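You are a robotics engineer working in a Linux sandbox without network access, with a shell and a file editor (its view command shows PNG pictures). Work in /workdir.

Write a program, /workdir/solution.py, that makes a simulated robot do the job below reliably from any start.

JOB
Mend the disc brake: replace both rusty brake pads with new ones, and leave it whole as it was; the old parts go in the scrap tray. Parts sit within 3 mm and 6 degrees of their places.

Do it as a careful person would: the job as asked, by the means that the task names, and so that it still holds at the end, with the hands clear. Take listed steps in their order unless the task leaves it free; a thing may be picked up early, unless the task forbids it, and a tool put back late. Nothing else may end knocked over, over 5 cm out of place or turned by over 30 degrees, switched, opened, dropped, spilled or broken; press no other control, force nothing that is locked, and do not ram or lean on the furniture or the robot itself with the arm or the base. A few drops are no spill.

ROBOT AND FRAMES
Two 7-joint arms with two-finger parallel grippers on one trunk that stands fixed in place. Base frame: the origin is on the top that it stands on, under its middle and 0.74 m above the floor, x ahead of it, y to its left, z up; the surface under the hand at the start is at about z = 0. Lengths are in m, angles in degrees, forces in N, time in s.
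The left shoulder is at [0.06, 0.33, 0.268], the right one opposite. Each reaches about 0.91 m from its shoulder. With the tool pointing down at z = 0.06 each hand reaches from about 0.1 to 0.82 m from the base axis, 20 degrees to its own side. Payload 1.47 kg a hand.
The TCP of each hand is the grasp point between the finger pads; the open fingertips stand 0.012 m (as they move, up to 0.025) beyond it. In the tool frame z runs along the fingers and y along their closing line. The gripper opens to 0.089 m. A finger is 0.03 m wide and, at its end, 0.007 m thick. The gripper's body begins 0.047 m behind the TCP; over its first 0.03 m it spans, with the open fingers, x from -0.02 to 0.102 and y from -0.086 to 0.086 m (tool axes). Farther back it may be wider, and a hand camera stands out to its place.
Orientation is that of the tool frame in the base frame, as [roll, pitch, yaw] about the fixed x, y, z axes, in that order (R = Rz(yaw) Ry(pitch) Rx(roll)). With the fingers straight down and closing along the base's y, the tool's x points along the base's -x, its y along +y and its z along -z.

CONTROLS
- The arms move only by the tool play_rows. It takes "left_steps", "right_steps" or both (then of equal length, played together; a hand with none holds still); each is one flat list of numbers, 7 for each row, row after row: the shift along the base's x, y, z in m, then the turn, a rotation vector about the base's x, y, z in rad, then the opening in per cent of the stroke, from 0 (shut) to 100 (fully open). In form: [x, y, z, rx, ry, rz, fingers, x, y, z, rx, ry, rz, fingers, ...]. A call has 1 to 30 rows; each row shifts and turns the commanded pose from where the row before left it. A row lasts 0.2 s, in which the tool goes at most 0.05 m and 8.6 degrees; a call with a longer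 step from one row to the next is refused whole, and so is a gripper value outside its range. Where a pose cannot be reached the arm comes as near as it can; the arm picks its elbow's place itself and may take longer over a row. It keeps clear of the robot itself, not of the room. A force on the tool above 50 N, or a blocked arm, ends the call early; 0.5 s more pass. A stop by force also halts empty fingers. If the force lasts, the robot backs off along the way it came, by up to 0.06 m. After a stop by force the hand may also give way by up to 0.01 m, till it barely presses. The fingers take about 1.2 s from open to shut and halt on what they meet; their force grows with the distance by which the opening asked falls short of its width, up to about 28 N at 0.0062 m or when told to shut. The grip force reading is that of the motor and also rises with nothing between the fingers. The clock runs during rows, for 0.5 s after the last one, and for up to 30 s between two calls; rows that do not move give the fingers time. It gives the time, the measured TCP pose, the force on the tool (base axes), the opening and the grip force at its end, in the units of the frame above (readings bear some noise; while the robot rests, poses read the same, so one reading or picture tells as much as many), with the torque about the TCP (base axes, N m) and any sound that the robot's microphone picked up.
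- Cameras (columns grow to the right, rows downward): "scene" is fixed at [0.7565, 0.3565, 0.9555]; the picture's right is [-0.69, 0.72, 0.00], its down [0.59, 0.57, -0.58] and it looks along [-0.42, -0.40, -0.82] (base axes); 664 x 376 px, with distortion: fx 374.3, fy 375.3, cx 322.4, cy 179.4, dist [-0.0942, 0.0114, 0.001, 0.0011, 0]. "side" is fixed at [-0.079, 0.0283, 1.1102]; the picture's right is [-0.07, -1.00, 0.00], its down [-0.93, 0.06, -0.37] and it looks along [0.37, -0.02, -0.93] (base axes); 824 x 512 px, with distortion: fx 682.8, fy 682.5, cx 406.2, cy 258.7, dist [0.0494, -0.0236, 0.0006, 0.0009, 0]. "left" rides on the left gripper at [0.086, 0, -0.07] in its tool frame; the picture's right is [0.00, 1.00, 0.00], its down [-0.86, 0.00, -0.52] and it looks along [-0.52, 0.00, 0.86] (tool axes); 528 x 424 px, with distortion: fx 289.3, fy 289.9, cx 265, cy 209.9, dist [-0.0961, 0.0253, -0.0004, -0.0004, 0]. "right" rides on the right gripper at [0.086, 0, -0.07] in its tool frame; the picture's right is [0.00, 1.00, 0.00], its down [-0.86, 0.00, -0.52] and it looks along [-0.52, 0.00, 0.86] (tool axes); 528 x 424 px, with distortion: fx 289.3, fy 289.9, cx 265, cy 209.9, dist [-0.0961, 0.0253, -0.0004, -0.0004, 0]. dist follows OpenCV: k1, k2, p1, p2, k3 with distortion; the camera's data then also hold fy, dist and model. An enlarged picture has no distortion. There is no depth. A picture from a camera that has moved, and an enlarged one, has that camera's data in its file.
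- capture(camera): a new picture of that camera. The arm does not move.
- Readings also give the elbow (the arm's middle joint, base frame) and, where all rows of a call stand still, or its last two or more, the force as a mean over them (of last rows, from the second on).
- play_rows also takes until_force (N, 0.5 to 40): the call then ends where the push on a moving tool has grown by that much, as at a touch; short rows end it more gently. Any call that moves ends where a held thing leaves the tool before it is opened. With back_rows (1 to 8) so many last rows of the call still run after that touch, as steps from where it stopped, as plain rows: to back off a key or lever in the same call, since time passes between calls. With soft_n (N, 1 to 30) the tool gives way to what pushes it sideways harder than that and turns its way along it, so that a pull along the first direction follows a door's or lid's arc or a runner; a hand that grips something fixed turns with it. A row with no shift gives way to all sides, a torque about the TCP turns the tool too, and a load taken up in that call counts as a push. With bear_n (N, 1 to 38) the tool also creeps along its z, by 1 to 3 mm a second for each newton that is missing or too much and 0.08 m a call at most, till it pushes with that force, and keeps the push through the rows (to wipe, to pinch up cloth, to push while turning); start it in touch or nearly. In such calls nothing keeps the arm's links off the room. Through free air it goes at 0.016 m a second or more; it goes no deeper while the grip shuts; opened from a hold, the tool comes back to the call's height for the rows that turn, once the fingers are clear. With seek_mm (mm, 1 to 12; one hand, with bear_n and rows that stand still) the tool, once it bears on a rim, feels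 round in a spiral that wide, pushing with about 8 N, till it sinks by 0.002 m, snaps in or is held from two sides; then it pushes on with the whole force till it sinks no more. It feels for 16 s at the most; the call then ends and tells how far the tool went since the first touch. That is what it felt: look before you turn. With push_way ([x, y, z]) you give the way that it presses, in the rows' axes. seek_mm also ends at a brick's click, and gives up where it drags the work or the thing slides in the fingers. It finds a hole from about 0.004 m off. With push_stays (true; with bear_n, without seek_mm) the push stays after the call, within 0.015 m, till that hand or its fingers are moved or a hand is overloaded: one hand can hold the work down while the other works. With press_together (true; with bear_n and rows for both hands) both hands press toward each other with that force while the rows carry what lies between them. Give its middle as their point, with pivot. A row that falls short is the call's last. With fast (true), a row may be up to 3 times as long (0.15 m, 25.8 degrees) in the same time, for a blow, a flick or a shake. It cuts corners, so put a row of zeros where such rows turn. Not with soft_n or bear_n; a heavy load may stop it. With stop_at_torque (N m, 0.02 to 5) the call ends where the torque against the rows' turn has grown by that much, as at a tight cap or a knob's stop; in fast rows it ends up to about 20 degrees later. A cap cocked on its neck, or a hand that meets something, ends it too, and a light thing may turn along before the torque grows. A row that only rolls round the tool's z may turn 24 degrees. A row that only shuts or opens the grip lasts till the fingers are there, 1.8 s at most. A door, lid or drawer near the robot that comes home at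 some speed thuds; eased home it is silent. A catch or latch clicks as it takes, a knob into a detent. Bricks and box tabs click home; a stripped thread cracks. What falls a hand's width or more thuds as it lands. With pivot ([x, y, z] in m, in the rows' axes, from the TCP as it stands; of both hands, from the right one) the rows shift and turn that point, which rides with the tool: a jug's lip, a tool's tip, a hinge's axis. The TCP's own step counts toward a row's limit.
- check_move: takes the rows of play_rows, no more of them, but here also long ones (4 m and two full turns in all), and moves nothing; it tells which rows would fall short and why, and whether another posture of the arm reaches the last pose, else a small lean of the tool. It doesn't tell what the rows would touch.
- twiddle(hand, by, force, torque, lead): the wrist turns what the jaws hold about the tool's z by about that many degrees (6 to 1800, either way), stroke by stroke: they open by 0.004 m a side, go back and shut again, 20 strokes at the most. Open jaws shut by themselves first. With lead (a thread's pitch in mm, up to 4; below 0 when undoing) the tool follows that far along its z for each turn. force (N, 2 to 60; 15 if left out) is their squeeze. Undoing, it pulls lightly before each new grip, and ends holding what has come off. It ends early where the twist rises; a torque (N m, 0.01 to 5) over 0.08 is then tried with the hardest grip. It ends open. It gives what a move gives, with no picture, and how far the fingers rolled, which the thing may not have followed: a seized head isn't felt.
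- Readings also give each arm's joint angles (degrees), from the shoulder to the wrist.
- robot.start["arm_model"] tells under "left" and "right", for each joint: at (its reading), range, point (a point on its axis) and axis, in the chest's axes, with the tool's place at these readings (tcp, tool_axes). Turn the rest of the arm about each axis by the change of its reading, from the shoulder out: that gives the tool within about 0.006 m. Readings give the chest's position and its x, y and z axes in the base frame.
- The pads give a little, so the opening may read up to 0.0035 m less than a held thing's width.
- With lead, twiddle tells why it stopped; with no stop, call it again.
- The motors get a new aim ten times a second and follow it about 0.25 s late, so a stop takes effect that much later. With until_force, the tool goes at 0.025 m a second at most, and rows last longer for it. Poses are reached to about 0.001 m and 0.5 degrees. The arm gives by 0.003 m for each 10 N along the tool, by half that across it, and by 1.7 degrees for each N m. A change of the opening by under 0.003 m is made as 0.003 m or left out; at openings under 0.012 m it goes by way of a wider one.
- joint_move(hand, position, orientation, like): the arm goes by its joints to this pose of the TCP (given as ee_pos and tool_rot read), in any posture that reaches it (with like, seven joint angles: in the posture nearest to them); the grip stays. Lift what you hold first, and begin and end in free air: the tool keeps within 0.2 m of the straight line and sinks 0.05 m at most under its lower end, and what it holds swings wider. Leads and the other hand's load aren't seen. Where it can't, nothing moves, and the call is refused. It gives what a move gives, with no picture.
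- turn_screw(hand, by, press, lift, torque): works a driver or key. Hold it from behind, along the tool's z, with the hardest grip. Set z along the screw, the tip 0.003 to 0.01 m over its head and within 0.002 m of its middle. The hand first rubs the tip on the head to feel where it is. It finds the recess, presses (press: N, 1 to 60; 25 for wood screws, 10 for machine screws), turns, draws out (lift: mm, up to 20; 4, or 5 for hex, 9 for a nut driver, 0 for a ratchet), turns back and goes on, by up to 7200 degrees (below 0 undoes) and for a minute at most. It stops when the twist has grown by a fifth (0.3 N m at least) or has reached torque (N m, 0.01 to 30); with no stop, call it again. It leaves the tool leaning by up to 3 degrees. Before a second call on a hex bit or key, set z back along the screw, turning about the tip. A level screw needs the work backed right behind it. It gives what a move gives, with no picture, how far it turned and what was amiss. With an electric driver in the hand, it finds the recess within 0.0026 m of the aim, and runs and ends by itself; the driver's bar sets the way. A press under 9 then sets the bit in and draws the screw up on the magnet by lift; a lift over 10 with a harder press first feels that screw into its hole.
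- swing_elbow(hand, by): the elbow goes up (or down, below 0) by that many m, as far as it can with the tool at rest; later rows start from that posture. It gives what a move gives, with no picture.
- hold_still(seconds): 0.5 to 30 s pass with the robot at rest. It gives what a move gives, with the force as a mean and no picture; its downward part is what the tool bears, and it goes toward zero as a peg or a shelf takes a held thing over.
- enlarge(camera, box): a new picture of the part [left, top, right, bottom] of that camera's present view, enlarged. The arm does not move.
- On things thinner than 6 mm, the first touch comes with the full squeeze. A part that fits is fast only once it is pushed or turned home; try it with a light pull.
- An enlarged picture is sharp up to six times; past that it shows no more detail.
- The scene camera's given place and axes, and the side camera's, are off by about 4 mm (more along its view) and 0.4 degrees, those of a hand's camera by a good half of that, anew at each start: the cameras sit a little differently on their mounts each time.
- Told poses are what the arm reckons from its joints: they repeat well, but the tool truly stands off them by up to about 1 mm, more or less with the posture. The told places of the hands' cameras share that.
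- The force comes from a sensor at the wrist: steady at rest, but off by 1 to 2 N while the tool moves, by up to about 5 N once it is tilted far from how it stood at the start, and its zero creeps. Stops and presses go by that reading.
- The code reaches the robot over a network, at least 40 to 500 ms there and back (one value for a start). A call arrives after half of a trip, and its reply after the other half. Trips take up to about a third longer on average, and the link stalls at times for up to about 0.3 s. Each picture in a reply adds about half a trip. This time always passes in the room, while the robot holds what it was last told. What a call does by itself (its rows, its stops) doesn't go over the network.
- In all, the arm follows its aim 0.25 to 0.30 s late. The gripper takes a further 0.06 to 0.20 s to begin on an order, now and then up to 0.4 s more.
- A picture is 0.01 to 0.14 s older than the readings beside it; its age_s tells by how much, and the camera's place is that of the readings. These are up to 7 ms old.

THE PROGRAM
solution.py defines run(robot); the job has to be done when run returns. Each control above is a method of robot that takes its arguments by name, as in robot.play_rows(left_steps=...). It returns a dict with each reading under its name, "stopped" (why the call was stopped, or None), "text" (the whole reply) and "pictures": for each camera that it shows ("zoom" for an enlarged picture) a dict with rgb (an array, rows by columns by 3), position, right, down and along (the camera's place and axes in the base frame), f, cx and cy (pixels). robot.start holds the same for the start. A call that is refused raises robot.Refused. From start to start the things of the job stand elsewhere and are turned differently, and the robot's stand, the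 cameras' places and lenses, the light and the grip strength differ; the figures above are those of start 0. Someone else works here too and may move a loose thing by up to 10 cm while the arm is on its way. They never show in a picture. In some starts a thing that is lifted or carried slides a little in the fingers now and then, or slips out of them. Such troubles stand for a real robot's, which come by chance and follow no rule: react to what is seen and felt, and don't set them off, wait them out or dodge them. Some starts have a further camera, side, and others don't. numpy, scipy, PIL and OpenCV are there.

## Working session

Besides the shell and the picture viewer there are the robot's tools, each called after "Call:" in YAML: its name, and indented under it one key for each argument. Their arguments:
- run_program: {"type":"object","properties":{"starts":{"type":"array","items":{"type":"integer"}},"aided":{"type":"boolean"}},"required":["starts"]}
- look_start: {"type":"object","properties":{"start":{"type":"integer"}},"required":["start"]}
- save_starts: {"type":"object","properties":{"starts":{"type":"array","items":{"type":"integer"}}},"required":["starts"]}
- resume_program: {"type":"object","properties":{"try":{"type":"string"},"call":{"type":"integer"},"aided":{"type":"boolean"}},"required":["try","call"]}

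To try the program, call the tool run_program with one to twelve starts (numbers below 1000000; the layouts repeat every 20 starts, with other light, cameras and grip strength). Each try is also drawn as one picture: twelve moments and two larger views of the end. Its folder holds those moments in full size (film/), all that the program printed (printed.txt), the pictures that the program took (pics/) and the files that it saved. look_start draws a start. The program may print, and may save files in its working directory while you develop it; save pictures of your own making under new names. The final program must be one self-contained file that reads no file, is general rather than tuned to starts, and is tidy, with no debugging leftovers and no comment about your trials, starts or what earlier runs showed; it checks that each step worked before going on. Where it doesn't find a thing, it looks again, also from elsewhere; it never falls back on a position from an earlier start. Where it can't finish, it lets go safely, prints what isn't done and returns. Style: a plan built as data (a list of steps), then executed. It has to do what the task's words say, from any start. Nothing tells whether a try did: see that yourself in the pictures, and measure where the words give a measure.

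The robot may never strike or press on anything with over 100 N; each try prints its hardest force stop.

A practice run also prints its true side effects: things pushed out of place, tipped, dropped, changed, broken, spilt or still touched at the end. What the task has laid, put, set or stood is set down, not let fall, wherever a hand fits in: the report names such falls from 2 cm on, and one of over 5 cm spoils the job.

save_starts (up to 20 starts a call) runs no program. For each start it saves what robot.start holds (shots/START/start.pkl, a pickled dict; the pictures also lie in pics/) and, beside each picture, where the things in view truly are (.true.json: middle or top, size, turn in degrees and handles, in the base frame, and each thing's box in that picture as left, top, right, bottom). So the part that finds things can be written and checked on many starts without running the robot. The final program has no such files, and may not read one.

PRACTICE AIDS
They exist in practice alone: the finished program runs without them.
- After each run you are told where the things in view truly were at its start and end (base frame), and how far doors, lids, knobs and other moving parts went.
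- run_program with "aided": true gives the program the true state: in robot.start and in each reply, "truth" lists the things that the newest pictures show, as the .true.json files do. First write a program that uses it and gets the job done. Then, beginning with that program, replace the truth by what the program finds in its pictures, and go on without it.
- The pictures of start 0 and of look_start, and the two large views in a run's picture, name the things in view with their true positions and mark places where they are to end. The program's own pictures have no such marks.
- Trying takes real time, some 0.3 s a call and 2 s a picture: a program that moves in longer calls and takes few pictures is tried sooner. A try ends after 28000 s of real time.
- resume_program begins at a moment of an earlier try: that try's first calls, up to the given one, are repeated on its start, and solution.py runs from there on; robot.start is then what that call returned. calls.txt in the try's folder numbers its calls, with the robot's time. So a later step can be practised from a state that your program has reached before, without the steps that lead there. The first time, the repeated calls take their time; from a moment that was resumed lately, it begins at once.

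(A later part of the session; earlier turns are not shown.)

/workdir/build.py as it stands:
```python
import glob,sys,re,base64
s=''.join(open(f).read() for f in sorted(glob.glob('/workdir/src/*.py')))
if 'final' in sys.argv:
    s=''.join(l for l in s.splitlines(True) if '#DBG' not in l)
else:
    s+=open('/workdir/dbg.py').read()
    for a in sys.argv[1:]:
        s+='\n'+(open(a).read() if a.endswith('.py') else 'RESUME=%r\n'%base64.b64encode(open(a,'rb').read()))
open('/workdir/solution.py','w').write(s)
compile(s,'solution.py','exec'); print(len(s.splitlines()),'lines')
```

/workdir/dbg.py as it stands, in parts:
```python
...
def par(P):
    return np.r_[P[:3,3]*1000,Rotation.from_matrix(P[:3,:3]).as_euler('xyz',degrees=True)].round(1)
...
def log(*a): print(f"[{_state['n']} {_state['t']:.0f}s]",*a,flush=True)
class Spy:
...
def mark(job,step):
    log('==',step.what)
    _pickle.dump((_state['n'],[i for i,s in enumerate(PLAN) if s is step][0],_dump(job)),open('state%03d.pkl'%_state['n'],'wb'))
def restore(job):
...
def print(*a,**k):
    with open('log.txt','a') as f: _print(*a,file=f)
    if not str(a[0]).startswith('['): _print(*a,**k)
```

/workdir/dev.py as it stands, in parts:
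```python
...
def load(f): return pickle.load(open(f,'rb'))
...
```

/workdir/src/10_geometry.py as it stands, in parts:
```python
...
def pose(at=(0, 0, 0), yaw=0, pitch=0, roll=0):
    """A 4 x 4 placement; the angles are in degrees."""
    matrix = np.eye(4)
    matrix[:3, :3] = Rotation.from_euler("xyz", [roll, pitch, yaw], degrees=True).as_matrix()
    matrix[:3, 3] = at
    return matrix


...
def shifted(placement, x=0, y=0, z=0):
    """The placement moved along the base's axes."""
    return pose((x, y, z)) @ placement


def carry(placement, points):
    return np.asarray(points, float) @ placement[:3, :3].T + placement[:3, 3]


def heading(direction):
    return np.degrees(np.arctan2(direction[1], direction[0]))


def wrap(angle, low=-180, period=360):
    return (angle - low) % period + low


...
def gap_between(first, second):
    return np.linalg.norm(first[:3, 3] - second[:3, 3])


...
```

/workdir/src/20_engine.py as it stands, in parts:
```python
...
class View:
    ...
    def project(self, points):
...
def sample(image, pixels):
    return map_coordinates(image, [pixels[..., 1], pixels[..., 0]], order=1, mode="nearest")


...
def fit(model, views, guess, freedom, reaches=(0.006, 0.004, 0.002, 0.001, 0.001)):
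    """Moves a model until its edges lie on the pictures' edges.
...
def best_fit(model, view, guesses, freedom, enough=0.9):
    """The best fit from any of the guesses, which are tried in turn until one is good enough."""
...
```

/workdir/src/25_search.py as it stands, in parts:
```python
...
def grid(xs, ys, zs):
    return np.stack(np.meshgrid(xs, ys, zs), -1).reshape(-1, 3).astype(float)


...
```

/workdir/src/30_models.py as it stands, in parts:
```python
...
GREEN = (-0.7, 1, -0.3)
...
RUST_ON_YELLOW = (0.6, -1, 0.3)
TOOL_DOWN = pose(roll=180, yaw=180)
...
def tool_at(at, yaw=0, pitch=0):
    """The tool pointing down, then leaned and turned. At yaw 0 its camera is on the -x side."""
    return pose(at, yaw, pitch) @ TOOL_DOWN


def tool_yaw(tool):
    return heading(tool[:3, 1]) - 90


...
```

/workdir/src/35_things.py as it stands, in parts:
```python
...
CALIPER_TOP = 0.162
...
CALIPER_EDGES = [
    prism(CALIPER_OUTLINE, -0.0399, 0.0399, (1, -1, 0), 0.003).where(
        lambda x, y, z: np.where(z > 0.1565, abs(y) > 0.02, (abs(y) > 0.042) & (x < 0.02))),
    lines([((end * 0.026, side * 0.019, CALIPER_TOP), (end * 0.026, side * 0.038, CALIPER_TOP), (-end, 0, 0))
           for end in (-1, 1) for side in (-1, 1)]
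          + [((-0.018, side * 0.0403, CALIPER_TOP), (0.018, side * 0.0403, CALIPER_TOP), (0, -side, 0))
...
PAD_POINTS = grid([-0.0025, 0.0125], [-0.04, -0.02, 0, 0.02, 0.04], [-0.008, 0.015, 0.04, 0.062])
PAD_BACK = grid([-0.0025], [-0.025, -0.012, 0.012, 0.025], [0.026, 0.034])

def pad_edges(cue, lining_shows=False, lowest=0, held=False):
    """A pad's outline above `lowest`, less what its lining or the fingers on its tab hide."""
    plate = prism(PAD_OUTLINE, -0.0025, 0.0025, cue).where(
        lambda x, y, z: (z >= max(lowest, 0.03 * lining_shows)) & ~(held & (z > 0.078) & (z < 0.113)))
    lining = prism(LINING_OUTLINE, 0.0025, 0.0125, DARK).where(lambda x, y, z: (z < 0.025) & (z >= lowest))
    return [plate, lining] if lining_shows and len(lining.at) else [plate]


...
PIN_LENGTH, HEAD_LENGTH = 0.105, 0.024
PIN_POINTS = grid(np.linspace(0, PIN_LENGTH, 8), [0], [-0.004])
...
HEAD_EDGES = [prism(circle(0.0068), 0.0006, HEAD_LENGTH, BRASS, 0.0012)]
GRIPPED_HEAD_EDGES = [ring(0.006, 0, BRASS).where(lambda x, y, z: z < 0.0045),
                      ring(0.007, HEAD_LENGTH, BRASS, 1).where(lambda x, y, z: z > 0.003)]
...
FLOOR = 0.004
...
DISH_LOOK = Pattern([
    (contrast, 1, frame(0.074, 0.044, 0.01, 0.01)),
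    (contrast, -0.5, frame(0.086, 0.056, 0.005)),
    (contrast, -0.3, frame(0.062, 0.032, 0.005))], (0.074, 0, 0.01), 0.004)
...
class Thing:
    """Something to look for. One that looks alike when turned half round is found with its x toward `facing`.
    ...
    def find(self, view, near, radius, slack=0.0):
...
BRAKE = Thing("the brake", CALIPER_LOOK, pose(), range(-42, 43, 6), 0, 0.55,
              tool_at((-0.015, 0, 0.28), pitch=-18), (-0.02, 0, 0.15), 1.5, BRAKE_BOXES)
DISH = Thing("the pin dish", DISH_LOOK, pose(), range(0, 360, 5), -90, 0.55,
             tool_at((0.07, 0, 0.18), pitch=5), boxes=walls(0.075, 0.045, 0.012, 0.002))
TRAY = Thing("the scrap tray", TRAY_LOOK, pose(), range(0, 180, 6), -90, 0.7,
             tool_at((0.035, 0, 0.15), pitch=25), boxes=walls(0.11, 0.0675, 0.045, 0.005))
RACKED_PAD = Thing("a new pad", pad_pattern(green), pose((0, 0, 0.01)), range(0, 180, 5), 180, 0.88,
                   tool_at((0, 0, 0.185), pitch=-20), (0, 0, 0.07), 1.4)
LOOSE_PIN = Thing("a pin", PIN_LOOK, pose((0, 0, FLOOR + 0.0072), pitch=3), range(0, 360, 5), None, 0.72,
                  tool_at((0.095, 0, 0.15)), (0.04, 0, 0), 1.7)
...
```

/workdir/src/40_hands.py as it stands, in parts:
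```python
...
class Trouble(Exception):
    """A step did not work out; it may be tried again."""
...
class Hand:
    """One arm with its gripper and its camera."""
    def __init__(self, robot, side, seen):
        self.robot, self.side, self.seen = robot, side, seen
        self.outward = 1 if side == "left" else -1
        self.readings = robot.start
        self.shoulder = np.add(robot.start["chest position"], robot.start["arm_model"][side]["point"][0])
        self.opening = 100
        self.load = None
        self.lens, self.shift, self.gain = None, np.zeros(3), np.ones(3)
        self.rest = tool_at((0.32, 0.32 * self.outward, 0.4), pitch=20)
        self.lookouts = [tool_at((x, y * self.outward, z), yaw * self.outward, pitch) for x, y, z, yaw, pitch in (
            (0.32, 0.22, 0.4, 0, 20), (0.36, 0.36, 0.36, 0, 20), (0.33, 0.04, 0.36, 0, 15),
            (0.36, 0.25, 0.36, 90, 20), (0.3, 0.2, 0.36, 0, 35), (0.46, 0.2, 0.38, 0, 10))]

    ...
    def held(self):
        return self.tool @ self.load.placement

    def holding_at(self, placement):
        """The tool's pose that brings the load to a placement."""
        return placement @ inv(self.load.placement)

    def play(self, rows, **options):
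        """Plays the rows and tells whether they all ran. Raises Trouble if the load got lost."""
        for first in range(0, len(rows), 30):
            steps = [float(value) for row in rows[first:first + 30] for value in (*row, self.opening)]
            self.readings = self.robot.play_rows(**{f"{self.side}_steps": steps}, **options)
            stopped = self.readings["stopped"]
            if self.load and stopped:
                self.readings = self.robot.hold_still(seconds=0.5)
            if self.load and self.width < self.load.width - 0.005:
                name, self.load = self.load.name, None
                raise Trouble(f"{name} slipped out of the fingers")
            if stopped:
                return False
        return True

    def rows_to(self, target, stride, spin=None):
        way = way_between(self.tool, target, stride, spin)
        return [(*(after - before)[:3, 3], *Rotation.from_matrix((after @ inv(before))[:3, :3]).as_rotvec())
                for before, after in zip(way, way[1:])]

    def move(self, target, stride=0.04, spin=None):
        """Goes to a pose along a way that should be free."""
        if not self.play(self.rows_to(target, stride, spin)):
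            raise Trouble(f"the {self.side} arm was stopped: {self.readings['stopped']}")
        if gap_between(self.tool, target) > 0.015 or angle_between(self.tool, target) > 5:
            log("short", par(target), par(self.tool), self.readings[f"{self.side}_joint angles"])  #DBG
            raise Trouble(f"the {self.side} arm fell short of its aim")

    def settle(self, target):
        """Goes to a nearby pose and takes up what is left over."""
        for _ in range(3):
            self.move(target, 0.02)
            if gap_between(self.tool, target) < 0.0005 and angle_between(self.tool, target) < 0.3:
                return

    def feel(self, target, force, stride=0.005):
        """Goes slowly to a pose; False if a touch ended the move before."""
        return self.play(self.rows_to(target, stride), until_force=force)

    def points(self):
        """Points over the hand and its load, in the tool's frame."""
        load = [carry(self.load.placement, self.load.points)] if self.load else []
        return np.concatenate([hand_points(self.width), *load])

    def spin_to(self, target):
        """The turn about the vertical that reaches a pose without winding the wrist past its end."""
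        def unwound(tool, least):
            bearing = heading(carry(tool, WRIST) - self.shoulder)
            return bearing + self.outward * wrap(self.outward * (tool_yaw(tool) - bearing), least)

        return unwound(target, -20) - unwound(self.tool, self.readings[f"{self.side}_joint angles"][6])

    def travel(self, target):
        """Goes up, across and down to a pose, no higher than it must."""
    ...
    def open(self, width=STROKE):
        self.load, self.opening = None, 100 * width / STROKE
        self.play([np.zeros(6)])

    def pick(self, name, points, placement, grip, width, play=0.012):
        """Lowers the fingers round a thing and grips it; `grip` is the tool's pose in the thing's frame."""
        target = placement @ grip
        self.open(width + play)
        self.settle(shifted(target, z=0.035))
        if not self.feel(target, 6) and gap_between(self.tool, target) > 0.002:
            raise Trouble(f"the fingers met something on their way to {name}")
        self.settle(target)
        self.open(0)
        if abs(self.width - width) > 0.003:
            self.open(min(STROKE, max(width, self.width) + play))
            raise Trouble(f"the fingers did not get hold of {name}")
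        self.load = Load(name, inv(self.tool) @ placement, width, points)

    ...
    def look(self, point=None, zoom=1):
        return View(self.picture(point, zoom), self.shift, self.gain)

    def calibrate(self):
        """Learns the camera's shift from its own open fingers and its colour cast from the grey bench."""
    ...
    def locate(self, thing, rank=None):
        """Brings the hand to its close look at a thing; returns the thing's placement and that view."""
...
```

```bash
cd /workdir && cp -r src src_v1 && python3 - <<'EOF'
s=open('src/35_things.py').read()
s=s.replace('''DISH = Thing("the pin dish", DISH_LOOK, pose(), range(0, 360, 5), -90, 0.55,
             tool_at((0.07, 0, 0.18), pitch=5),''','''DISH = Thing("the pin dish", DISH_LOOK, pose(), range(0, 360, 5), -90, 0.55,
             tool_at((0.05, 0, 0.16), pitch=15),''')
s=s.replace('range(0, 180, 6), -90, 0.7,','range(0, 180, 6), -90, 0.62,')
open('src/35_things.py','w').write(s)
s=open('src/40_hands.py').read()
s=s.replace('''        self.rest = tool_at((0.32, 0.32 * self.outward, 0.4), pitch=20)
''','''        self.rest = tool_at((0.32, 0.32 * self.outward, 0.4), 25 * self.outward, 20)
''').replace('''            (0.32, 0.22, 0.4, 0, 20), (0.36, 0.36, 0.36, 0, 20), (0.33, 0.04, 0.36, 0, 15),
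            (0.36, 0.25, 0.36, 90, 20), (0.3, 0.2, 0.36, 0, 35), (0.46, 0.2, 0.38, 0, 10))]''','''            (0.32, 0.22, 0.4, 0, 20), (0.36, 0.36, 0.36, 20, 20), (0.33, 0.04, 0.36, 0, 15),
            (0.36, 0.25, 0.36, 90, 20), (0.3, 0.2, 0.36, 0, 35), (0.46, 0.2, 0.38, 0, 10))]''')
s=s.replace("return unwound(target, -20) -","return unwound(target, -5) -")
open('src/40_hands.py','w').write(s)
EOF
cat > src/50_steps.py <<'EOF'
# ---------------------------------------------------------------- the job

PIN_SEATS = {"right": pose((-0.0645, -0.028, 0.1495)), "left": pose((-0.0645, 0.028, 0.1495))}
PAD_SEATS = {"near": pose((-0.0228, 0, 0.096)), "far": pose((0.0228, 0, 0.096), yaw=180)}
DEEP_PIN_GRIP, LOW_PIN_GRIP = tool_at((0.005, 0, 0.013)), tool_at((0.005, 0, 0.0195))
BEHIND_PIN = tool_at((-0.0155, 0, 0.015))
HEAD_WIDTH, TAB_WIDTH = 0.014, 0.028
GRIP_DEPTH = 0.013
PIN_FORCE, PIN_ROCK, PIN_PRESS = 13, 18, 34
PIN_HALF_OUT, PIN_FREE = 0.028, 0.044
GIVE_ALONG, GIVE_ACROSS = 0.0005, 0.00015


def tab_grip(pitch, turned=False):
    """The tool on a pad's tab; its camera faces the pad's back, or the lining if `turned`."""
    return tool_at((0, 0, 0.0935), 180 * turned, pitch) @ pose((0, 0, -GRIP_DEPTH))


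def shows_lining(pad, eye):
    return carry(inv(pad), eye)[0] > 0


def stands_out(pin, seat):
    return -(inv(seat) @ pin)[0, 3]


def share(view, colour, points):
    """How much of a colour the view has at the points."""
    return sample(colour(view), view.project(points)).mean()


class Job:
    """The hands, what they have seen, and the steps that they can do."""

    def __init__(self, robot):
        self.seen = {}
        self.left, self.right = Hand(robot, "left", self.seen), Hand(robot, "right", self.seen)
        self.brake_for = {}
        self.empty_slots = list(PAD_SEATS)

    # -- looking

    def look_round(self, hand, *things):
        hand.calibrate()
        view = hand.look()
        for thing in things:
            found = thing.find(view, (0.36, 0.2 * hand.outward), 0.36, slack=0.18)
            if found:
                self.seen[thing] = found[0]

    def measure_brake(self, hand):
        """Fits the caliper in this hand's own close view, so that the arm's errors cancel out."""
        rough, view = hand.locate(BRAKE)
        guesses = [rough @ pose((0, y, 0), yaw) for y, yaw in product((0, 0.007, -0.007), (0, 4, -4, 8, -8))]
        brake, support = best_fit(CALIPER_EDGES, view, guesses, (0.005, 0.005, 0.003, 0.2, 0.2, 3))
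        log("brake", hand.side, par(brake), support)  #DBG
        if support < 0.6:
            raise Trouble("the caliper is not seen clearly")
        self.seen[BRAKE] = self.brake_for[hand] = brake
        return brake, view

    def look_at_hole(self, hand, side):
        """The pin's seat, and how far the pin stands out beyond it; None if there is no pin."""
        brake, view = self.measure_brake(hand)
        seat, outs = brake @ PIN_SEATS[side], np.arange(-0.002, 0.07, 0.002)
        head = grid(np.linspace(0.002, 0.022, 6), [-0.003, 0.003], [0.002])
        shares = np.array([share(view, brass, carry(seat, head - (out, 0, 0))) for out in outs])
        if shares.max() < 0.6:
            return seat, None
        rough = outs[shares > 0.97 * shares.max()].mean()
        pin, support = best_fit(HEAD_EDGES, view, [seat @ pose((x - rough, 0, 0)) for x in (0, 0.004, -0.004)],
                                (0.003, 0.0007, 0.0003, 0, 0, 0), 0.7)
        log("pin in hole", rough, par(inv(seat) @ pin), support)  #DBG
        return seat, stands_out(pin, seat)

    def look_in_dish(self, hand):
        """The dish and the pins that lie in it."""
        dish, _ = hand.locate(DISH)
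        view = hand.look(dish[:3, 3], 1.6)
        pins = [fit(HEAD_EDGES, [view], pin, (0.003, 0.003, 0.0003, 0, 0, 1), (0.003, 0.002, 0.001))[0]
                for pin in LOOSE_PIN.find(view, dish[:3, 3], 0.09)]
        log("in dish", [par(inv(dish) @ pin) for pin in pins])  #DBG
        return dish, [pin for pin in pins if np.all(np.abs(carry(inv(dish) @ pin, (0.012, 0, 0))) < (0.073, 0.043, 1))]

    @staticmethod
    def measure_pin(hand):
        """Finds where the pin sits in the fingers."""
        view = hand.look(carry(hand.held, (0.04, 0, 0)), 2.2)
        guesses = [hand.held @ pose((x, 0, z), pitch=pitch)
                   for pitch, x, z in product((0, 10, -10), (0, 0.004, -0.004), (0, -0.004, 0.004, -0.008))]
        pin, support = best_fit(GRIPPED_HEAD_EDGES, view, guesses, (0.004, 0.0003, 0.004, 0, 4, 0.3), 0.85)
        log("pin in hand", par(inv(hand.held) @ pin), par(pin), support)  #DBG
        if support > 0.6:
            hand.load.placement = inv(hand.tool) @ pin

    @staticmethod
    def measure_pad(hand, cue):
        """Finds where the pad sits in the fingers; it may have slid along them or swung about the grip."""
        view = hand.look(carry(hand.held, (0, 0, 0.05)), 1.3)
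        grip = hand.tool @ pose((0, 0, GRIP_DEPTH))
        guesses = [pose((0, 0, -slide)) @ grip @ pose(pitch=swing) @ inv(grip) @ hand.held
                   for swing, slide in product((0, -7, 7, -15, 15, -25, -35, -45, -55), (0, 0.007, 0.014, -0.007))]
        model = pad_edges(cue, shows_lining(hand.held, view.origin), held=True)
        pad, support = best_fit(model, view, guesses, (0.005, 0.002, 0.005, 1, 5, 2), 0.8)
        log("pad in hand", par(inv(hand.held) @ pad), par(pad), support)  #DBG
        if support < 0.45:
            raise Trouble("the pad in the fingers is not seen clearly")
        hand.load.placement = inv(hand.tool) @ pad

    # -- checks

    def pin_is_loose(self, hand, side):
        _, out = self.look_at_hole(hand, side)
        return out is None or out > PIN_HALF_OUT - 0.01

    def pin_is_in(self, hand, side, within):
        _, out = self.look_at_hole(hand, side)
        return out is not None and out < within

    def dish_holds(self, hand, count):
        return len(self.look_in_dish(hand)[1]) >= count

    def tray_holds(self, hand, count):
        hand.locate(TRAY)
        return self.scrapped >= count

    def brake_holds(self, hand, count):
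        brake, view = self.measure_brake(hand)
        self.empty_slots = []
        for place, seat in PAD_SEATS.items():
            pad, support = fit(pad_edges(GREEN, lowest=0.07), [view], brake @ seat, (0.002, 0.001, 0.003, 1, 1, 1))
            there = share(view, green, carry(brake @ seat, TAB_ROOT))
            log("pad seated", place, par(inv(brake @ seat) @ pad), support, there)  #DBG
            if there < 0.6 or support < 0.5 or gap_between(pad, brake @ seat) > 0.004:
                self.empty_slots.append(place)
        return len(PAD_SEATS) - len(self.empty_slots) >= count

    # -- pins

    @staticmethod
    def work_pin(hand, seat, goal):
        """Slides the held pin along its hole till it stands out by `goal` or stalls.

        The pin can bind harder than the fingers hold it, so it is rocked under a bounded force,
        while the hand gives way to what pushes it sideways.
        """
        way = np.sign(stands_out(hand.held, seat) - goal) * seat[:3, 0]
        goal_point, roll, progress = carry(seat, (-goal, 0, 0)), 0, [0.0]

        def stroke(advance, new_roll):
            across = hand.force - (hand.force @ way) * way
            axis = pose(hand.held[:3, 3], heading(seat[:3, 0]))
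            rocked = axis @ pose(roll=new_roll - roll) @ inv(axis) @ hand.tool
            hand.play(hand.rows_to(shifted(rocked, *(advance * way + GIVE_ACROSS * across)), 0.003))

        for _ in range(60):
            before = hand.held[:3, 3]
            remaining = (goal_point - before) @ way
            if remaining < 0.0003 or len(progress) > 5 and sum(progress[-3:]) < 0.0005:
                break
            new_roll = -PIN_ROCK if roll > 0 else PIN_ROCK
            preload = 0.7 * GIVE_ALONG * (PIN_FORCE + hand.force @ way)
            stroke(min(min(progress[-1], remaining) + preload, 0.006), new_roll)
            roll = new_roll
            progress.append((hand.held[:3, 3] - before) @ way)
        log("worked", len(progress), "out", round(stands_out(hand.held, seat), 4), "mm/stroke", (np.array(progress) * 1e3).round(1)[2::3], hand.force)  #DBG
        stroke(0.7 * GIVE_ALONG * hand.force @ way, 0)

    @staticmethod
    def grip_pin_in_hole(hand, seat, out):
        pin = seat @ pose((-out, 0, 0))
        hand.move(shifted(pin @ DEEP_PIN_GRIP, z=0.09))
        hand.pick("a pin", PIN_POINTS, pin, DEEP_PIN_GRIP, HEAD_WIDTH)

    def loosen_pin(self, hand, side):
        seat, out = self.look_at_hole(hand, side)
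        if out is not None:
            self.grip_pin_in_hole(hand, seat, out)
            self.work_pin(hand, seat, PIN_HALF_OUT)
            hand.let_go()

    def draw_pin(self, hand, side):
        seat, out = self.look_at_hole(hand, side)
        if out is None:
            raise Trouble("no retrieval yet")
        self.grip_pin_in_hole(hand, seat, out)
        if out < PIN_FREE:
            self.work_pin(hand, seat, PIN_FREE)
        if not hand.feel(shifted(hand.tool, *seat[:3, 0] * (stands_out(hand.held, seat) - 0.115)), 12):
            hand.let_go()
            raise Trouble("the pin does not come out")
        self.measure_pin(hand)

    def lay_pin(self, hand):
        dish, pins = self.look_in_dish(hand)
        lanes = [dish @ pose((-0.047, y, 0)) @ LOOSE_PIN.stance for y in (-0.0175, 0.0175)]
        lane = max(lanes, key=lambda lane: min((gap_between(lane, pin) for pin in pins), default=0))
        hand.move(hand.holding_at(shifted(lane, z=0.04)))
        self.measure_pin(hand)
        hand.settle(hand.holding_at(shifted(lane, z=0.02)))
        hand.feel(hand.holding_at(shifted(lane, z=-0.004)), 3, 0.003)
        log("laid at", par(inv(lane) @ hand.held))  #DBG
        hand.let_go(0.008)

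    def fetch_pin(self, hand):
        _, pins = self.look_in_dish(hand)
        if not pins:
            raise Trouble("no retrieval yet")
        hand.move(shifted(pins[0] @ LOW_PIN_GRIP, z=0.06))
        hand.pick("a pin", PIN_POINTS, pins[0], LOW_PIN_GRIP, HEAD_WIDTH, play=0.009)
        hand.move(shifted(hand.tool, z=0.04), 0.01)

    def enter_pin(self, hand, side):
        seat = self.brake_for[hand] @ PIN_SEATS[side]

        def standing_out(distance, y=0.0, z=0.0):
            return hand.holding_at(seat @ pose((-distance, y, z)))

        at_face = PIN_LENGTH - HEAD_LENGTH
        hand.travel(standing_out(at_face + 0.03))
        for y, z in ((0, 0), (0, 0.002), (0, -0.002), (0.002, 0), (-0.002, 0), (0, 0.004), (0, -0.004)):
            self.measure_pin(hand)
            hand.settle(standing_out(at_face + 0.006, y, z))
            hand.feel(standing_out(at_face - 0.009, y, z), 4, 0.003)
            log("entered", y, z, stands_out(hand.held, seat), hand.force)  #DBG
            if stands_out(hand.held, seat) < at_face - 0.005:
                break
            hand.move(standing_out(at_face + 0.03))
        else:
            raise Trouble("the pin does not find its hole")
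        hand.feel(standing_out(PIN_FREE), 8)
        self.work_pin(hand, seat, PIN_HALF_OUT)
        hand.let_go()

    def press_pin(self, hand, side):
        """Pushes the pin home with the side of the shut fingers."""
        seat, out = self.look_at_hole(hand, side)
        if out is None:
            raise Trouble("the pin is not in its hole")
        ready = seat @ pose((-out - 0.008, 0, 0)) @ BEHIND_PIN
        hand.open(0)
        hand.move(shifted(ready, z=0.05))
        hand.settle(ready)
        hand.feel(seat @ pose((PIN_PRESS * GIVE_ALONG, 0, 0)) @ BEHIND_PIN, PIN_PRESS, 0.002)
        log("pressed", par(inv(seat @ BEHIND_PIN) @ hand.tool), hand.force)  #DBG
        hand.play(hand.rows_to(ready, 0.01))
        hand.move(shifted(ready, z=0.05))

    # -- pads

    def pull_pad(self, hand, place):
        brake, view = self.measure_brake(hand)
        pad = brake @ PAD_SEATS[place]
        log("rusty there", share(view, rusty, carry(pad, TAB_ROOT)))  #DBG
        if share(view, rusty, carry(pad, TAB_ROOT)) < 0.3:
            raise Trouble("no retrieval yet")
        grip = tab_grip(-35, shows_lining(pad, view.origin))
        hand.move(shifted(pad @ grip, z=0.09))
        hand.pick("a rusty pad", PAD_POINTS, pad, grip, TAB_WIDTH, play=0.016)
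        hand.move(shifted(pad @ grip, z=0.04), 0.006)
        hand.move(shifted(pad @ grip, z=0.09), 0.012)

    scrapped = 0

    def lay_pad(self, hand, foot_x):
        tray, _ = hand.locate(TRAY)
        self.measure_pad(hand, RUST_ON_YELLOW)
        foot = tray @ pose((foot_x, 0, FLOOR + 0.008))
        reach = carry(pose(pitch=25) @ TOOL_DOWN, (0, 0, GRIP_DEPTH) - hand.load.placement[:3, 3])
        first_tilt, radius = np.degrees(np.arctan2(reach[0], reach[2])), np.linalg.norm(reach)

        def leaning(tilt):
            grip = carry(pose(pitch=tilt), (0, 0, radius))
            return foot @ tool_at(grip, pitch=25) @ pose((0, 0, -GRIP_DEPTH))

        hand.move(shifted(leaning(first_tilt), z=0.05))
        for tilt in np.linspace(first_tilt, 83, 2 + int(abs(83 - first_tilt) / 15)):
            if not hand.feel(leaning(tilt), 14):
                break
        log("laid", first_tilt, radius, par(hand.tool), hand.force)  #DBG
        hand.let_go()
        self.scrapped += 1

    def fetch_pad(self, hand):
        self.measure_brake(hand)
        rough, view = hand.locate(RACKED_PAD)
        lining = share(view, green, carry(rough, PAD_BACK)) < 0.5
        pad, support = fit(pad_edges(GREEN, lowest=0.045), [view], rough, (0.003, 0.003, 0.002, 0.5, 1, 2),
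                           (0.004, 0.002, 0.001))
        log("racked pad", lining, par(pad), support)  #DBG
        self.seen[RACKED_PAD] = pad @ pose((RACK_PITCH * (-1 if lining else 1), 0, 0))
        pad = pad @ pose(yaw=180 * lining)
        grip = tab_grip(-20, lining if len(self.empty_slots) == 2 else "far" in self.empty_slots)
        hand.travel(shifted(pad @ grip, z=0.05))
        hand.pick("a new pad", PAD_POINTS, pad, grip, TAB_WIDTH, play=0.016)
        hand.move(shifted(hand.tool, z=0.04), 0.006)

    def seat_pad(self, hand):
        place = min(self.empty_slots, key=lambda place: abs(wrap(tool_yaw(hand.holding_at(PAD_SEATS[place])))))
        seat = self.brake_for[hand] @ PAD_SEATS[place]
        top = CALIPER_TOP - seat[2, 3]

        def raised(height, inward=0.0):
            return hand.holding_at(seat @ pose((inward, 0, height)))

        hand.travel(raised(top + 0.03))
        for inward in (0, -0.001, 0.001):
            self.measure_pad(hand, GREEN)
            hand.settle(raised(top + 0.005, 0.002))
            if hand.feel(raised(top - 0.01, 0.002), 6):
                hand.settle(raised(top - 0.01, inward))
                hand.feel(raised(-0.004, inward), 8)
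            log("pad down", par(inv(seat) @ hand.held), hand.force)  #DBG
            if (inv(seat) @ hand.held)[2, 3] < 0.003:
                break
            hand.move(raised(top + 0.03), 0.01)
        else:
            raise Trouble("the pad does not go down into its slot")
        hand.let_go(0.016)

    def stand_back(self, hand):
        hand.travel(hand.rest)


EOF
cat > src/60_plan.py <<'EOF'
# ---------------------------------------------------------------- the plan

@dataclass
class Step:
    """One item of the plan. `take`, `do` and `check` are each a method of Job followed by its arguments.

    `take` is skipped while the hand still holds the part; the step counts as done once `check` says so.
    """
    what: str
    hand: str
    do: tuple
    take: tuple = ()
    check: tuple = ()


PLAN = [
    Step("look round on the left", "left", (Job.look_round, RACKED_PAD)),
    Step("clear the left hand", "left", (Job.stand_back,)),
    Step("look round on the right", "right", (Job.look_round, BRAKE, DISH, TRAY)),
    Step("loosen the right pin", "right", (Job.loosen_pin, "right"), check=(Job.pin_is_loose, "right")),
    Step("put the right pin in the dish", "right",
         take=(Job.draw_pin, "right"), do=(Job.lay_pin,), check=(Job.dish_holds, 1)),
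    Step("loosen the left pin", "right", (Job.loosen_pin, "left"), check=(Job.pin_is_loose, "left")),
    Step("put the left pin in the dish", "right",
         take=(Job.draw_pin, "left"), do=(Job.lay_pin,), check=(Job.dish_holds, 2)),
    Step("scrap the near rusty pad", "right",
         take=(Job.pull_pad, "near"), do=(Job.lay_pad, -0.03), check=(Job.tray_holds, 1)),
    Step("scrap the far rusty pad", "right",
         take=(Job.pull_pad, "far"), do=(Job.lay_pad, -0.086), check=(Job.tray_holds, 2)),
    Step("clear the right hand", "right", (Job.stand_back,)),
    Step("fit the first new pad", "left", take=(Job.fetch_pad,), do=(Job.seat_pad,), check=(Job.brake_holds, 1)),
    Step("fit the second new pad", "left", take=(Job.fetch_pad,), do=(Job.seat_pad,), check=(Job.brake_holds, 2)),
    Step("clear the left hand", "left", (Job.stand_back,)),
    Step("enter the left pin", "right",
         take=(Job.fetch_pin,), do=(Job.enter_pin, "left"), check=(Job.pin_is_in, "left", 0.06)),
    Step("press the left pin home", "right", (Job.press_pin, "left"), check=(Job.pin_is_in, "left", 0.001)),
    Step("enter the right pin", "right",
         take=(Job.fetch_pin,), do=(Job.enter_pin, "right"), check=(Job.pin_is_in, "right", 0.06)),
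    Step("press the right pin home", "right", (Job.press_pin, "right"), check=(Job.pin_is_in, "right", 0.001)),
    Step("clear the right hand", "right", (Job.stand_back,)),
]
ATTEMPTS = 3


def carry_out(job, step):
    """Tries a step till its check passes; False if it never does."""
    hand = getattr(job, step.hand)

    def call(method, *arguments):
        try:
            return method(job, hand, *arguments) is not False
        except (Trouble, hand.robot.Refused) as trouble:
            print(f"{step.what}: {trouble}")
            return False

    for _ in range(ATTEMPTS):
        mark(job, step)  #DBG
        worked = (hand.load or not step.take or call(*step.take)) and call(*step.do)
        if not hand.load and (call(*step.check) if step.check else worked):
            return True
    return False


def run(robot):
    robot = Spy(robot)  #DBG
    job = Job(robot)
    first = restore(job)  #DBG
    for index, step in enumerate(PLAN):
        if index < first: continue  #DBG
        if not carry_out(job, step):
            print("Not done:", "; ".join(later.what for later in PLAN[index:]))
            return
    print("Done.")


EOF
python3 - <<'EOF'
s=open('/workdir/src/35_things.py').read()
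s=s.replace('''PAD_BACK = ''','''TAB_ROOT = grid([-0.0025, 0.0025], [-0.009, 0, 0.009], [0.072, 0.078, 0.084])
RACK_PITCH = 0.076
PAD_BACK = ''')
open('/workdir/src/35_things.py','w').write(s)
s=open('/workdir/src/40_hands.py').read()
s=s.replace('''    def pick(self''','''    def let_go(self, play=0.012):
        """Opens the fingers a little and rises clear."""
        self.open(self.load.width + play)
        self.move(shifted(self.tool, z=0.045), 0.015)

    def pick(self''')
s=s.replace('''                name, self.load = self.load.name, None
''','''                log("LOST", self.load.name, par(self.held), stopped)  #DBG
                name, self.load = self.load.name, None
''')
open('/workdir/src/40_hands.py','w').write(s)
s=open('/workdir/src/60_plan.py').read()
s=s.replace('''            return method(job, hand, *arguments) is not False
''','''            outcome = method(job, hand, *arguments)
            return outcome is None or outcome
''')
open('/workdir/src/60_plan.py','w').write(s)
EOF
python3 build.py
```

```text
1204 lines
```

Call:
run_program:
  starts: [0,2,3,4]
  aided: true

```text
start 0: the program ran to its end; ended at 476 s after 349 calls; force stops 0; side effects: none; picture: runs/018_start0/film.png
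truly, at the start (base frame, m): new brake pad middle [0.278, 0.202, 0.067], turned -108.0 degrees; new brake pad middle [0.341, 0.181, 0.067], turned 72.0 degrees; retaining pin middle [0.378, -0.047, 0.15], turned -90.0 degrees; retaining pin middle [0.378, -0.103, 0.15], turned -90.0 degrees; rusty brake pad middle [0.372, -0.075, 0.153], turned -90.0 degrees; rusty brake pad middle [0.408, -0.075, 0.153], turned 90.0 degrees; scrap tray inside top [0.436, -0.372, 0.004], turned -95.0 degrees; pin dish middle [0.27, -0.34, 0.006], turned -90.0 degrees; scrap tray middle [0.436, -0.372, 0.023], turned -95.0 degrees; leaflet middle [0.61, 0.217, 0.133], turned -74.0 degrees
truly, at the end (base frame, m): new brake pad middle [0.408, -0.076, 0.153], turned 90.0 degrees; new brake pad middle [0.371, -0.076, 0.153], turned -90.0 degrees; retaining pin middle [0.378, -0.047, 0.15], turned -90.0 degrees; retaining pin middle [0.378, -0.103, 0.15], turned -90.0 degrees; rusty brake pad middle [0.434, -0.399, 0.012], turned 176.0 degrees; rusty brake pad middle [0.437, -0.339, 0.025], turned -4.0 degrees; scrap tray inside top [0.436, -0.372, 0.004], turned -95.0 degrees; pin dish middle [0.27, -0.34, 0.006], turned -90.0 degrees; scrap tray middle [0.436, -0.372, 0.023], turned -95.0 degrees; pad holder middle [0.303, 0.193, 0.014], turned -108.0 degrees; leaflet middle [0.61, 0.217, 0.133], turned -74.0 degrees
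Done.

start 2: the program ran to its end; ended at 524 s after 366 calls; force stops 0; side effects: none; picture: runs/018_start2/film.png
truly, at the start (base frame, m): new brake pad middle [0.329, 0.284, 0.067], turned -77.0 degrees; new brake pad middle [0.393, 0.299, 0.067], turned 103.0 degrees; retaining pin middle [0.378, 0.053, 0.15], turned -90.0 degrees; retaining pin middle [0.378, -0.003, 0.15], turned -90.0 degrees; rusty brake pad middle [0.372, 0.025, 0.153], turned -90.0 degrees; rusty brake pad middle [0.408, 0.025, 0.153], turned 90.0 degrees; scrap tray inside top [0.48, -0.287, 0.004], turned -94.0 degrees; pad holder middle [0.354, 0.29, 0.014], turned -77.0 degrees; pin dish middle [0.27, -0.24, 0.006], turned -90.0 degrees; scrap tray middle [0.48, -0.287, 0.023], turned -94.0 degrees
truly, at the end (base frame, m): new brake pad middle [0.408, 0.025, 0.153], turned 90.0 degrees; new brake pad middle [0.372, 0.026, 0.153], turned -90.0 degrees; retaining pin middle [0.378, 0.053, 0.15], turned -89.0 degrees; retaining pin middle [0.378, -0.003, 0.15], turned -90.0 degrees; rusty brake pad middle [0.477, -0.312, 0.012], turned 176.0 degrees; rusty brake pad middle [0.481, -0.254, 0.026], turned -4.0 degrees; scrap tray inside top [0.48, -0.287, 0.004], turned -94.0 degrees; pad holder middle [0.354, 0.29, 0.014], turned -77.0 degrees; pin dish middle [0.271, -0.24, 0.006], turned -90.0 degrees; scrap tray middle [0.48, -0.287, 0.023], turned -94.0 degrees; leaflet middle [0.593, 0.42, 0.133], turned -88.0 degrees
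Done.

start 3: the program ran to its end; ended at 283 s after 194 calls; force stops 0; side effects: none; picture: runs/018_start3/film.png
truly, at the start (base frame, m): new brake pad middle [0.239, 0.283, 0.067], turned -97.0 degrees; new brake pad middle [0.305, 0.275, 0.067], turned 83.0 degrees; retaining pin middle [0.328, 0.053, 0.15], turned -90.0 degrees; retaining pin middle [0.328, -0.003, 0.15], turned -90.0 degrees; rusty brake pad middle [0.322, 0.025, 0.153], turned -90.0 degrees; rusty brake pad middle [0.358, 0.025, 0.153], turned 90.0 degrees; scrap tray inside top [0.418, -0.277, 0.004], turned -104.0 degrees; scrap tray middle [0.418, -0.277, 0.023], turned -104.0 degrees; pad holder middle [0.265, 0.28, 0.014], turned -97.0 degrees; pin dish middle [0.22, -0.24, 0.006], turned -90.0 degrees; leaflet middle [0.532, 0.385, 0.133], turned -69.0 degrees; brake fluid bottle middle [0.66, -0.295, 0.109], turned -98.0 degrees
truly, at the end (base frame, m): new brake pad middle [0.239, 0.283, 0.067], turned -97.0 degrees; new brake pad middle [0.305, 0.275, 0.067], turned 83.0 degrees; retaining pin middle [0.301, -0.231, 0.006], turned 176.0 degrees; retaining pin middle [0.202, -0.245, 0.009], turned 179.0 degrees; rusty brake pad middle [0.322, 0.025, 0.153], turned -90.0 degrees; rusty brake pad middle [0.358, 0.025, 0.153], turned 90.0 degrees; scrap tray inside top [0.418, -0.277, 0.004], turned -104.0 degrees; pin dish middle [0.22, -0.24, 0.006], turned -90.0 degrees; scrap tray middle [0.418, -0.277, 0.023], turned -104.0 degrees; leaflet middle [0.532, 0.385, 0.133], turned -69.0 degrees; pad holder middle [0.265, 0.28, 0.014], turned -97.0 degrees; brake cleaner can middle [0.63, -0.445, 0.097], turned -76.0 degrees; brake fluid bottle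 middle [0.66, -0.295, 0.109], turned -98.0 degrees
put the right pin in the dish: the pin does not come out
put the left pin in the dish: the pin does not come out
put the left pin in the dish: a pin slipped out of the fingers
put the left pin in the dish: no retrieval yet
Not done: put the left pin in the dish; scrap the near rusty pad; scrap the far rusty pad; clear the right hand; fit the first new pad; fit the second new pad; clear the left hand; enter the left pin; press the left pin home; enter the right pin; press the right pin home; clear the right hand

start 4: the program ran to its end; ended at 517 s after 371 calls; force stops 0; side effects: none; picture: runs/018_start4/film.png
truly, at the start (base frame, m): new brake pad middle [0.361, 0.34, 0.067], turned -53.0 degrees; new brake pad middle [0.414, 0.38, 0.067], turned 127.0 degrees; retaining pin middle [0.378, 0.103, 0.15], turned -90.0 degrees; retaining pin middle [0.378, 0.047, 0.15], turned -90.0 degrees; rusty brake pad middle [0.372, 0.075, 0.153], turned -90.0 degrees; rusty brake pad middle [0.408, 0.075, 0.153], turned 90.0 degrees; scrap tray inside top [0.459, -0.257, 0.004], turned -85.0 degrees; brake fluid bottle middle [0.71, -0.245, 0.109], turned -98.0 degrees; pad holder middle [0.382, 0.356, 0.014], turned -53.0 degrees; scrap tray middle [0.459, -0.257, 0.023], turned -85.0 degrees; brake cleaner can middle [0.68, -0.395, 0.097], turned -76.0 degrees; leaflet middle [0.666, 0.417, 0.133], turned -85.0 degrees
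truly, at the end (base frame, m): new brake pad middle [0.408, 0.075, 0.153], turned 90.0 degrees; new brake pad middle [0.372, 0.075, 0.153], turned -90.0 degrees; retaining pin middle [0.378, 0.103, 0.15], turned -89.0 degrees; retaining pin middle [0.313, 0.15, 0.013], turned 177.0 degrees; rusty brake pad middle [0.46, -0.282, 0.012], turned -174.0 degrees; rusty brake pad middle [0.455, -0.224, 0.026], turned 5.0 degrees; scrap tray inside top [0.459, -0.257, 0.004], turned -85.0 degrees; pad holder middle [0.382, 0.356, 0.014], turned -53.0 degrees; pin dish middle [0.27, -0.19, 0.006], turned -90.0 degrees; scrap tray middle [0.459, -0.257, 0.023], turned -85.0 degrees
put the left pin in the dish: the pin does not come out
enter the left pin: a pin slipped out of the fingers
enter the right pin: no retrieval yet
enter the right pin: no retrieval yet
enter the right pin: no retrieval yet
Not done: enter the right pin; press the right pin home; clear the right hand
```

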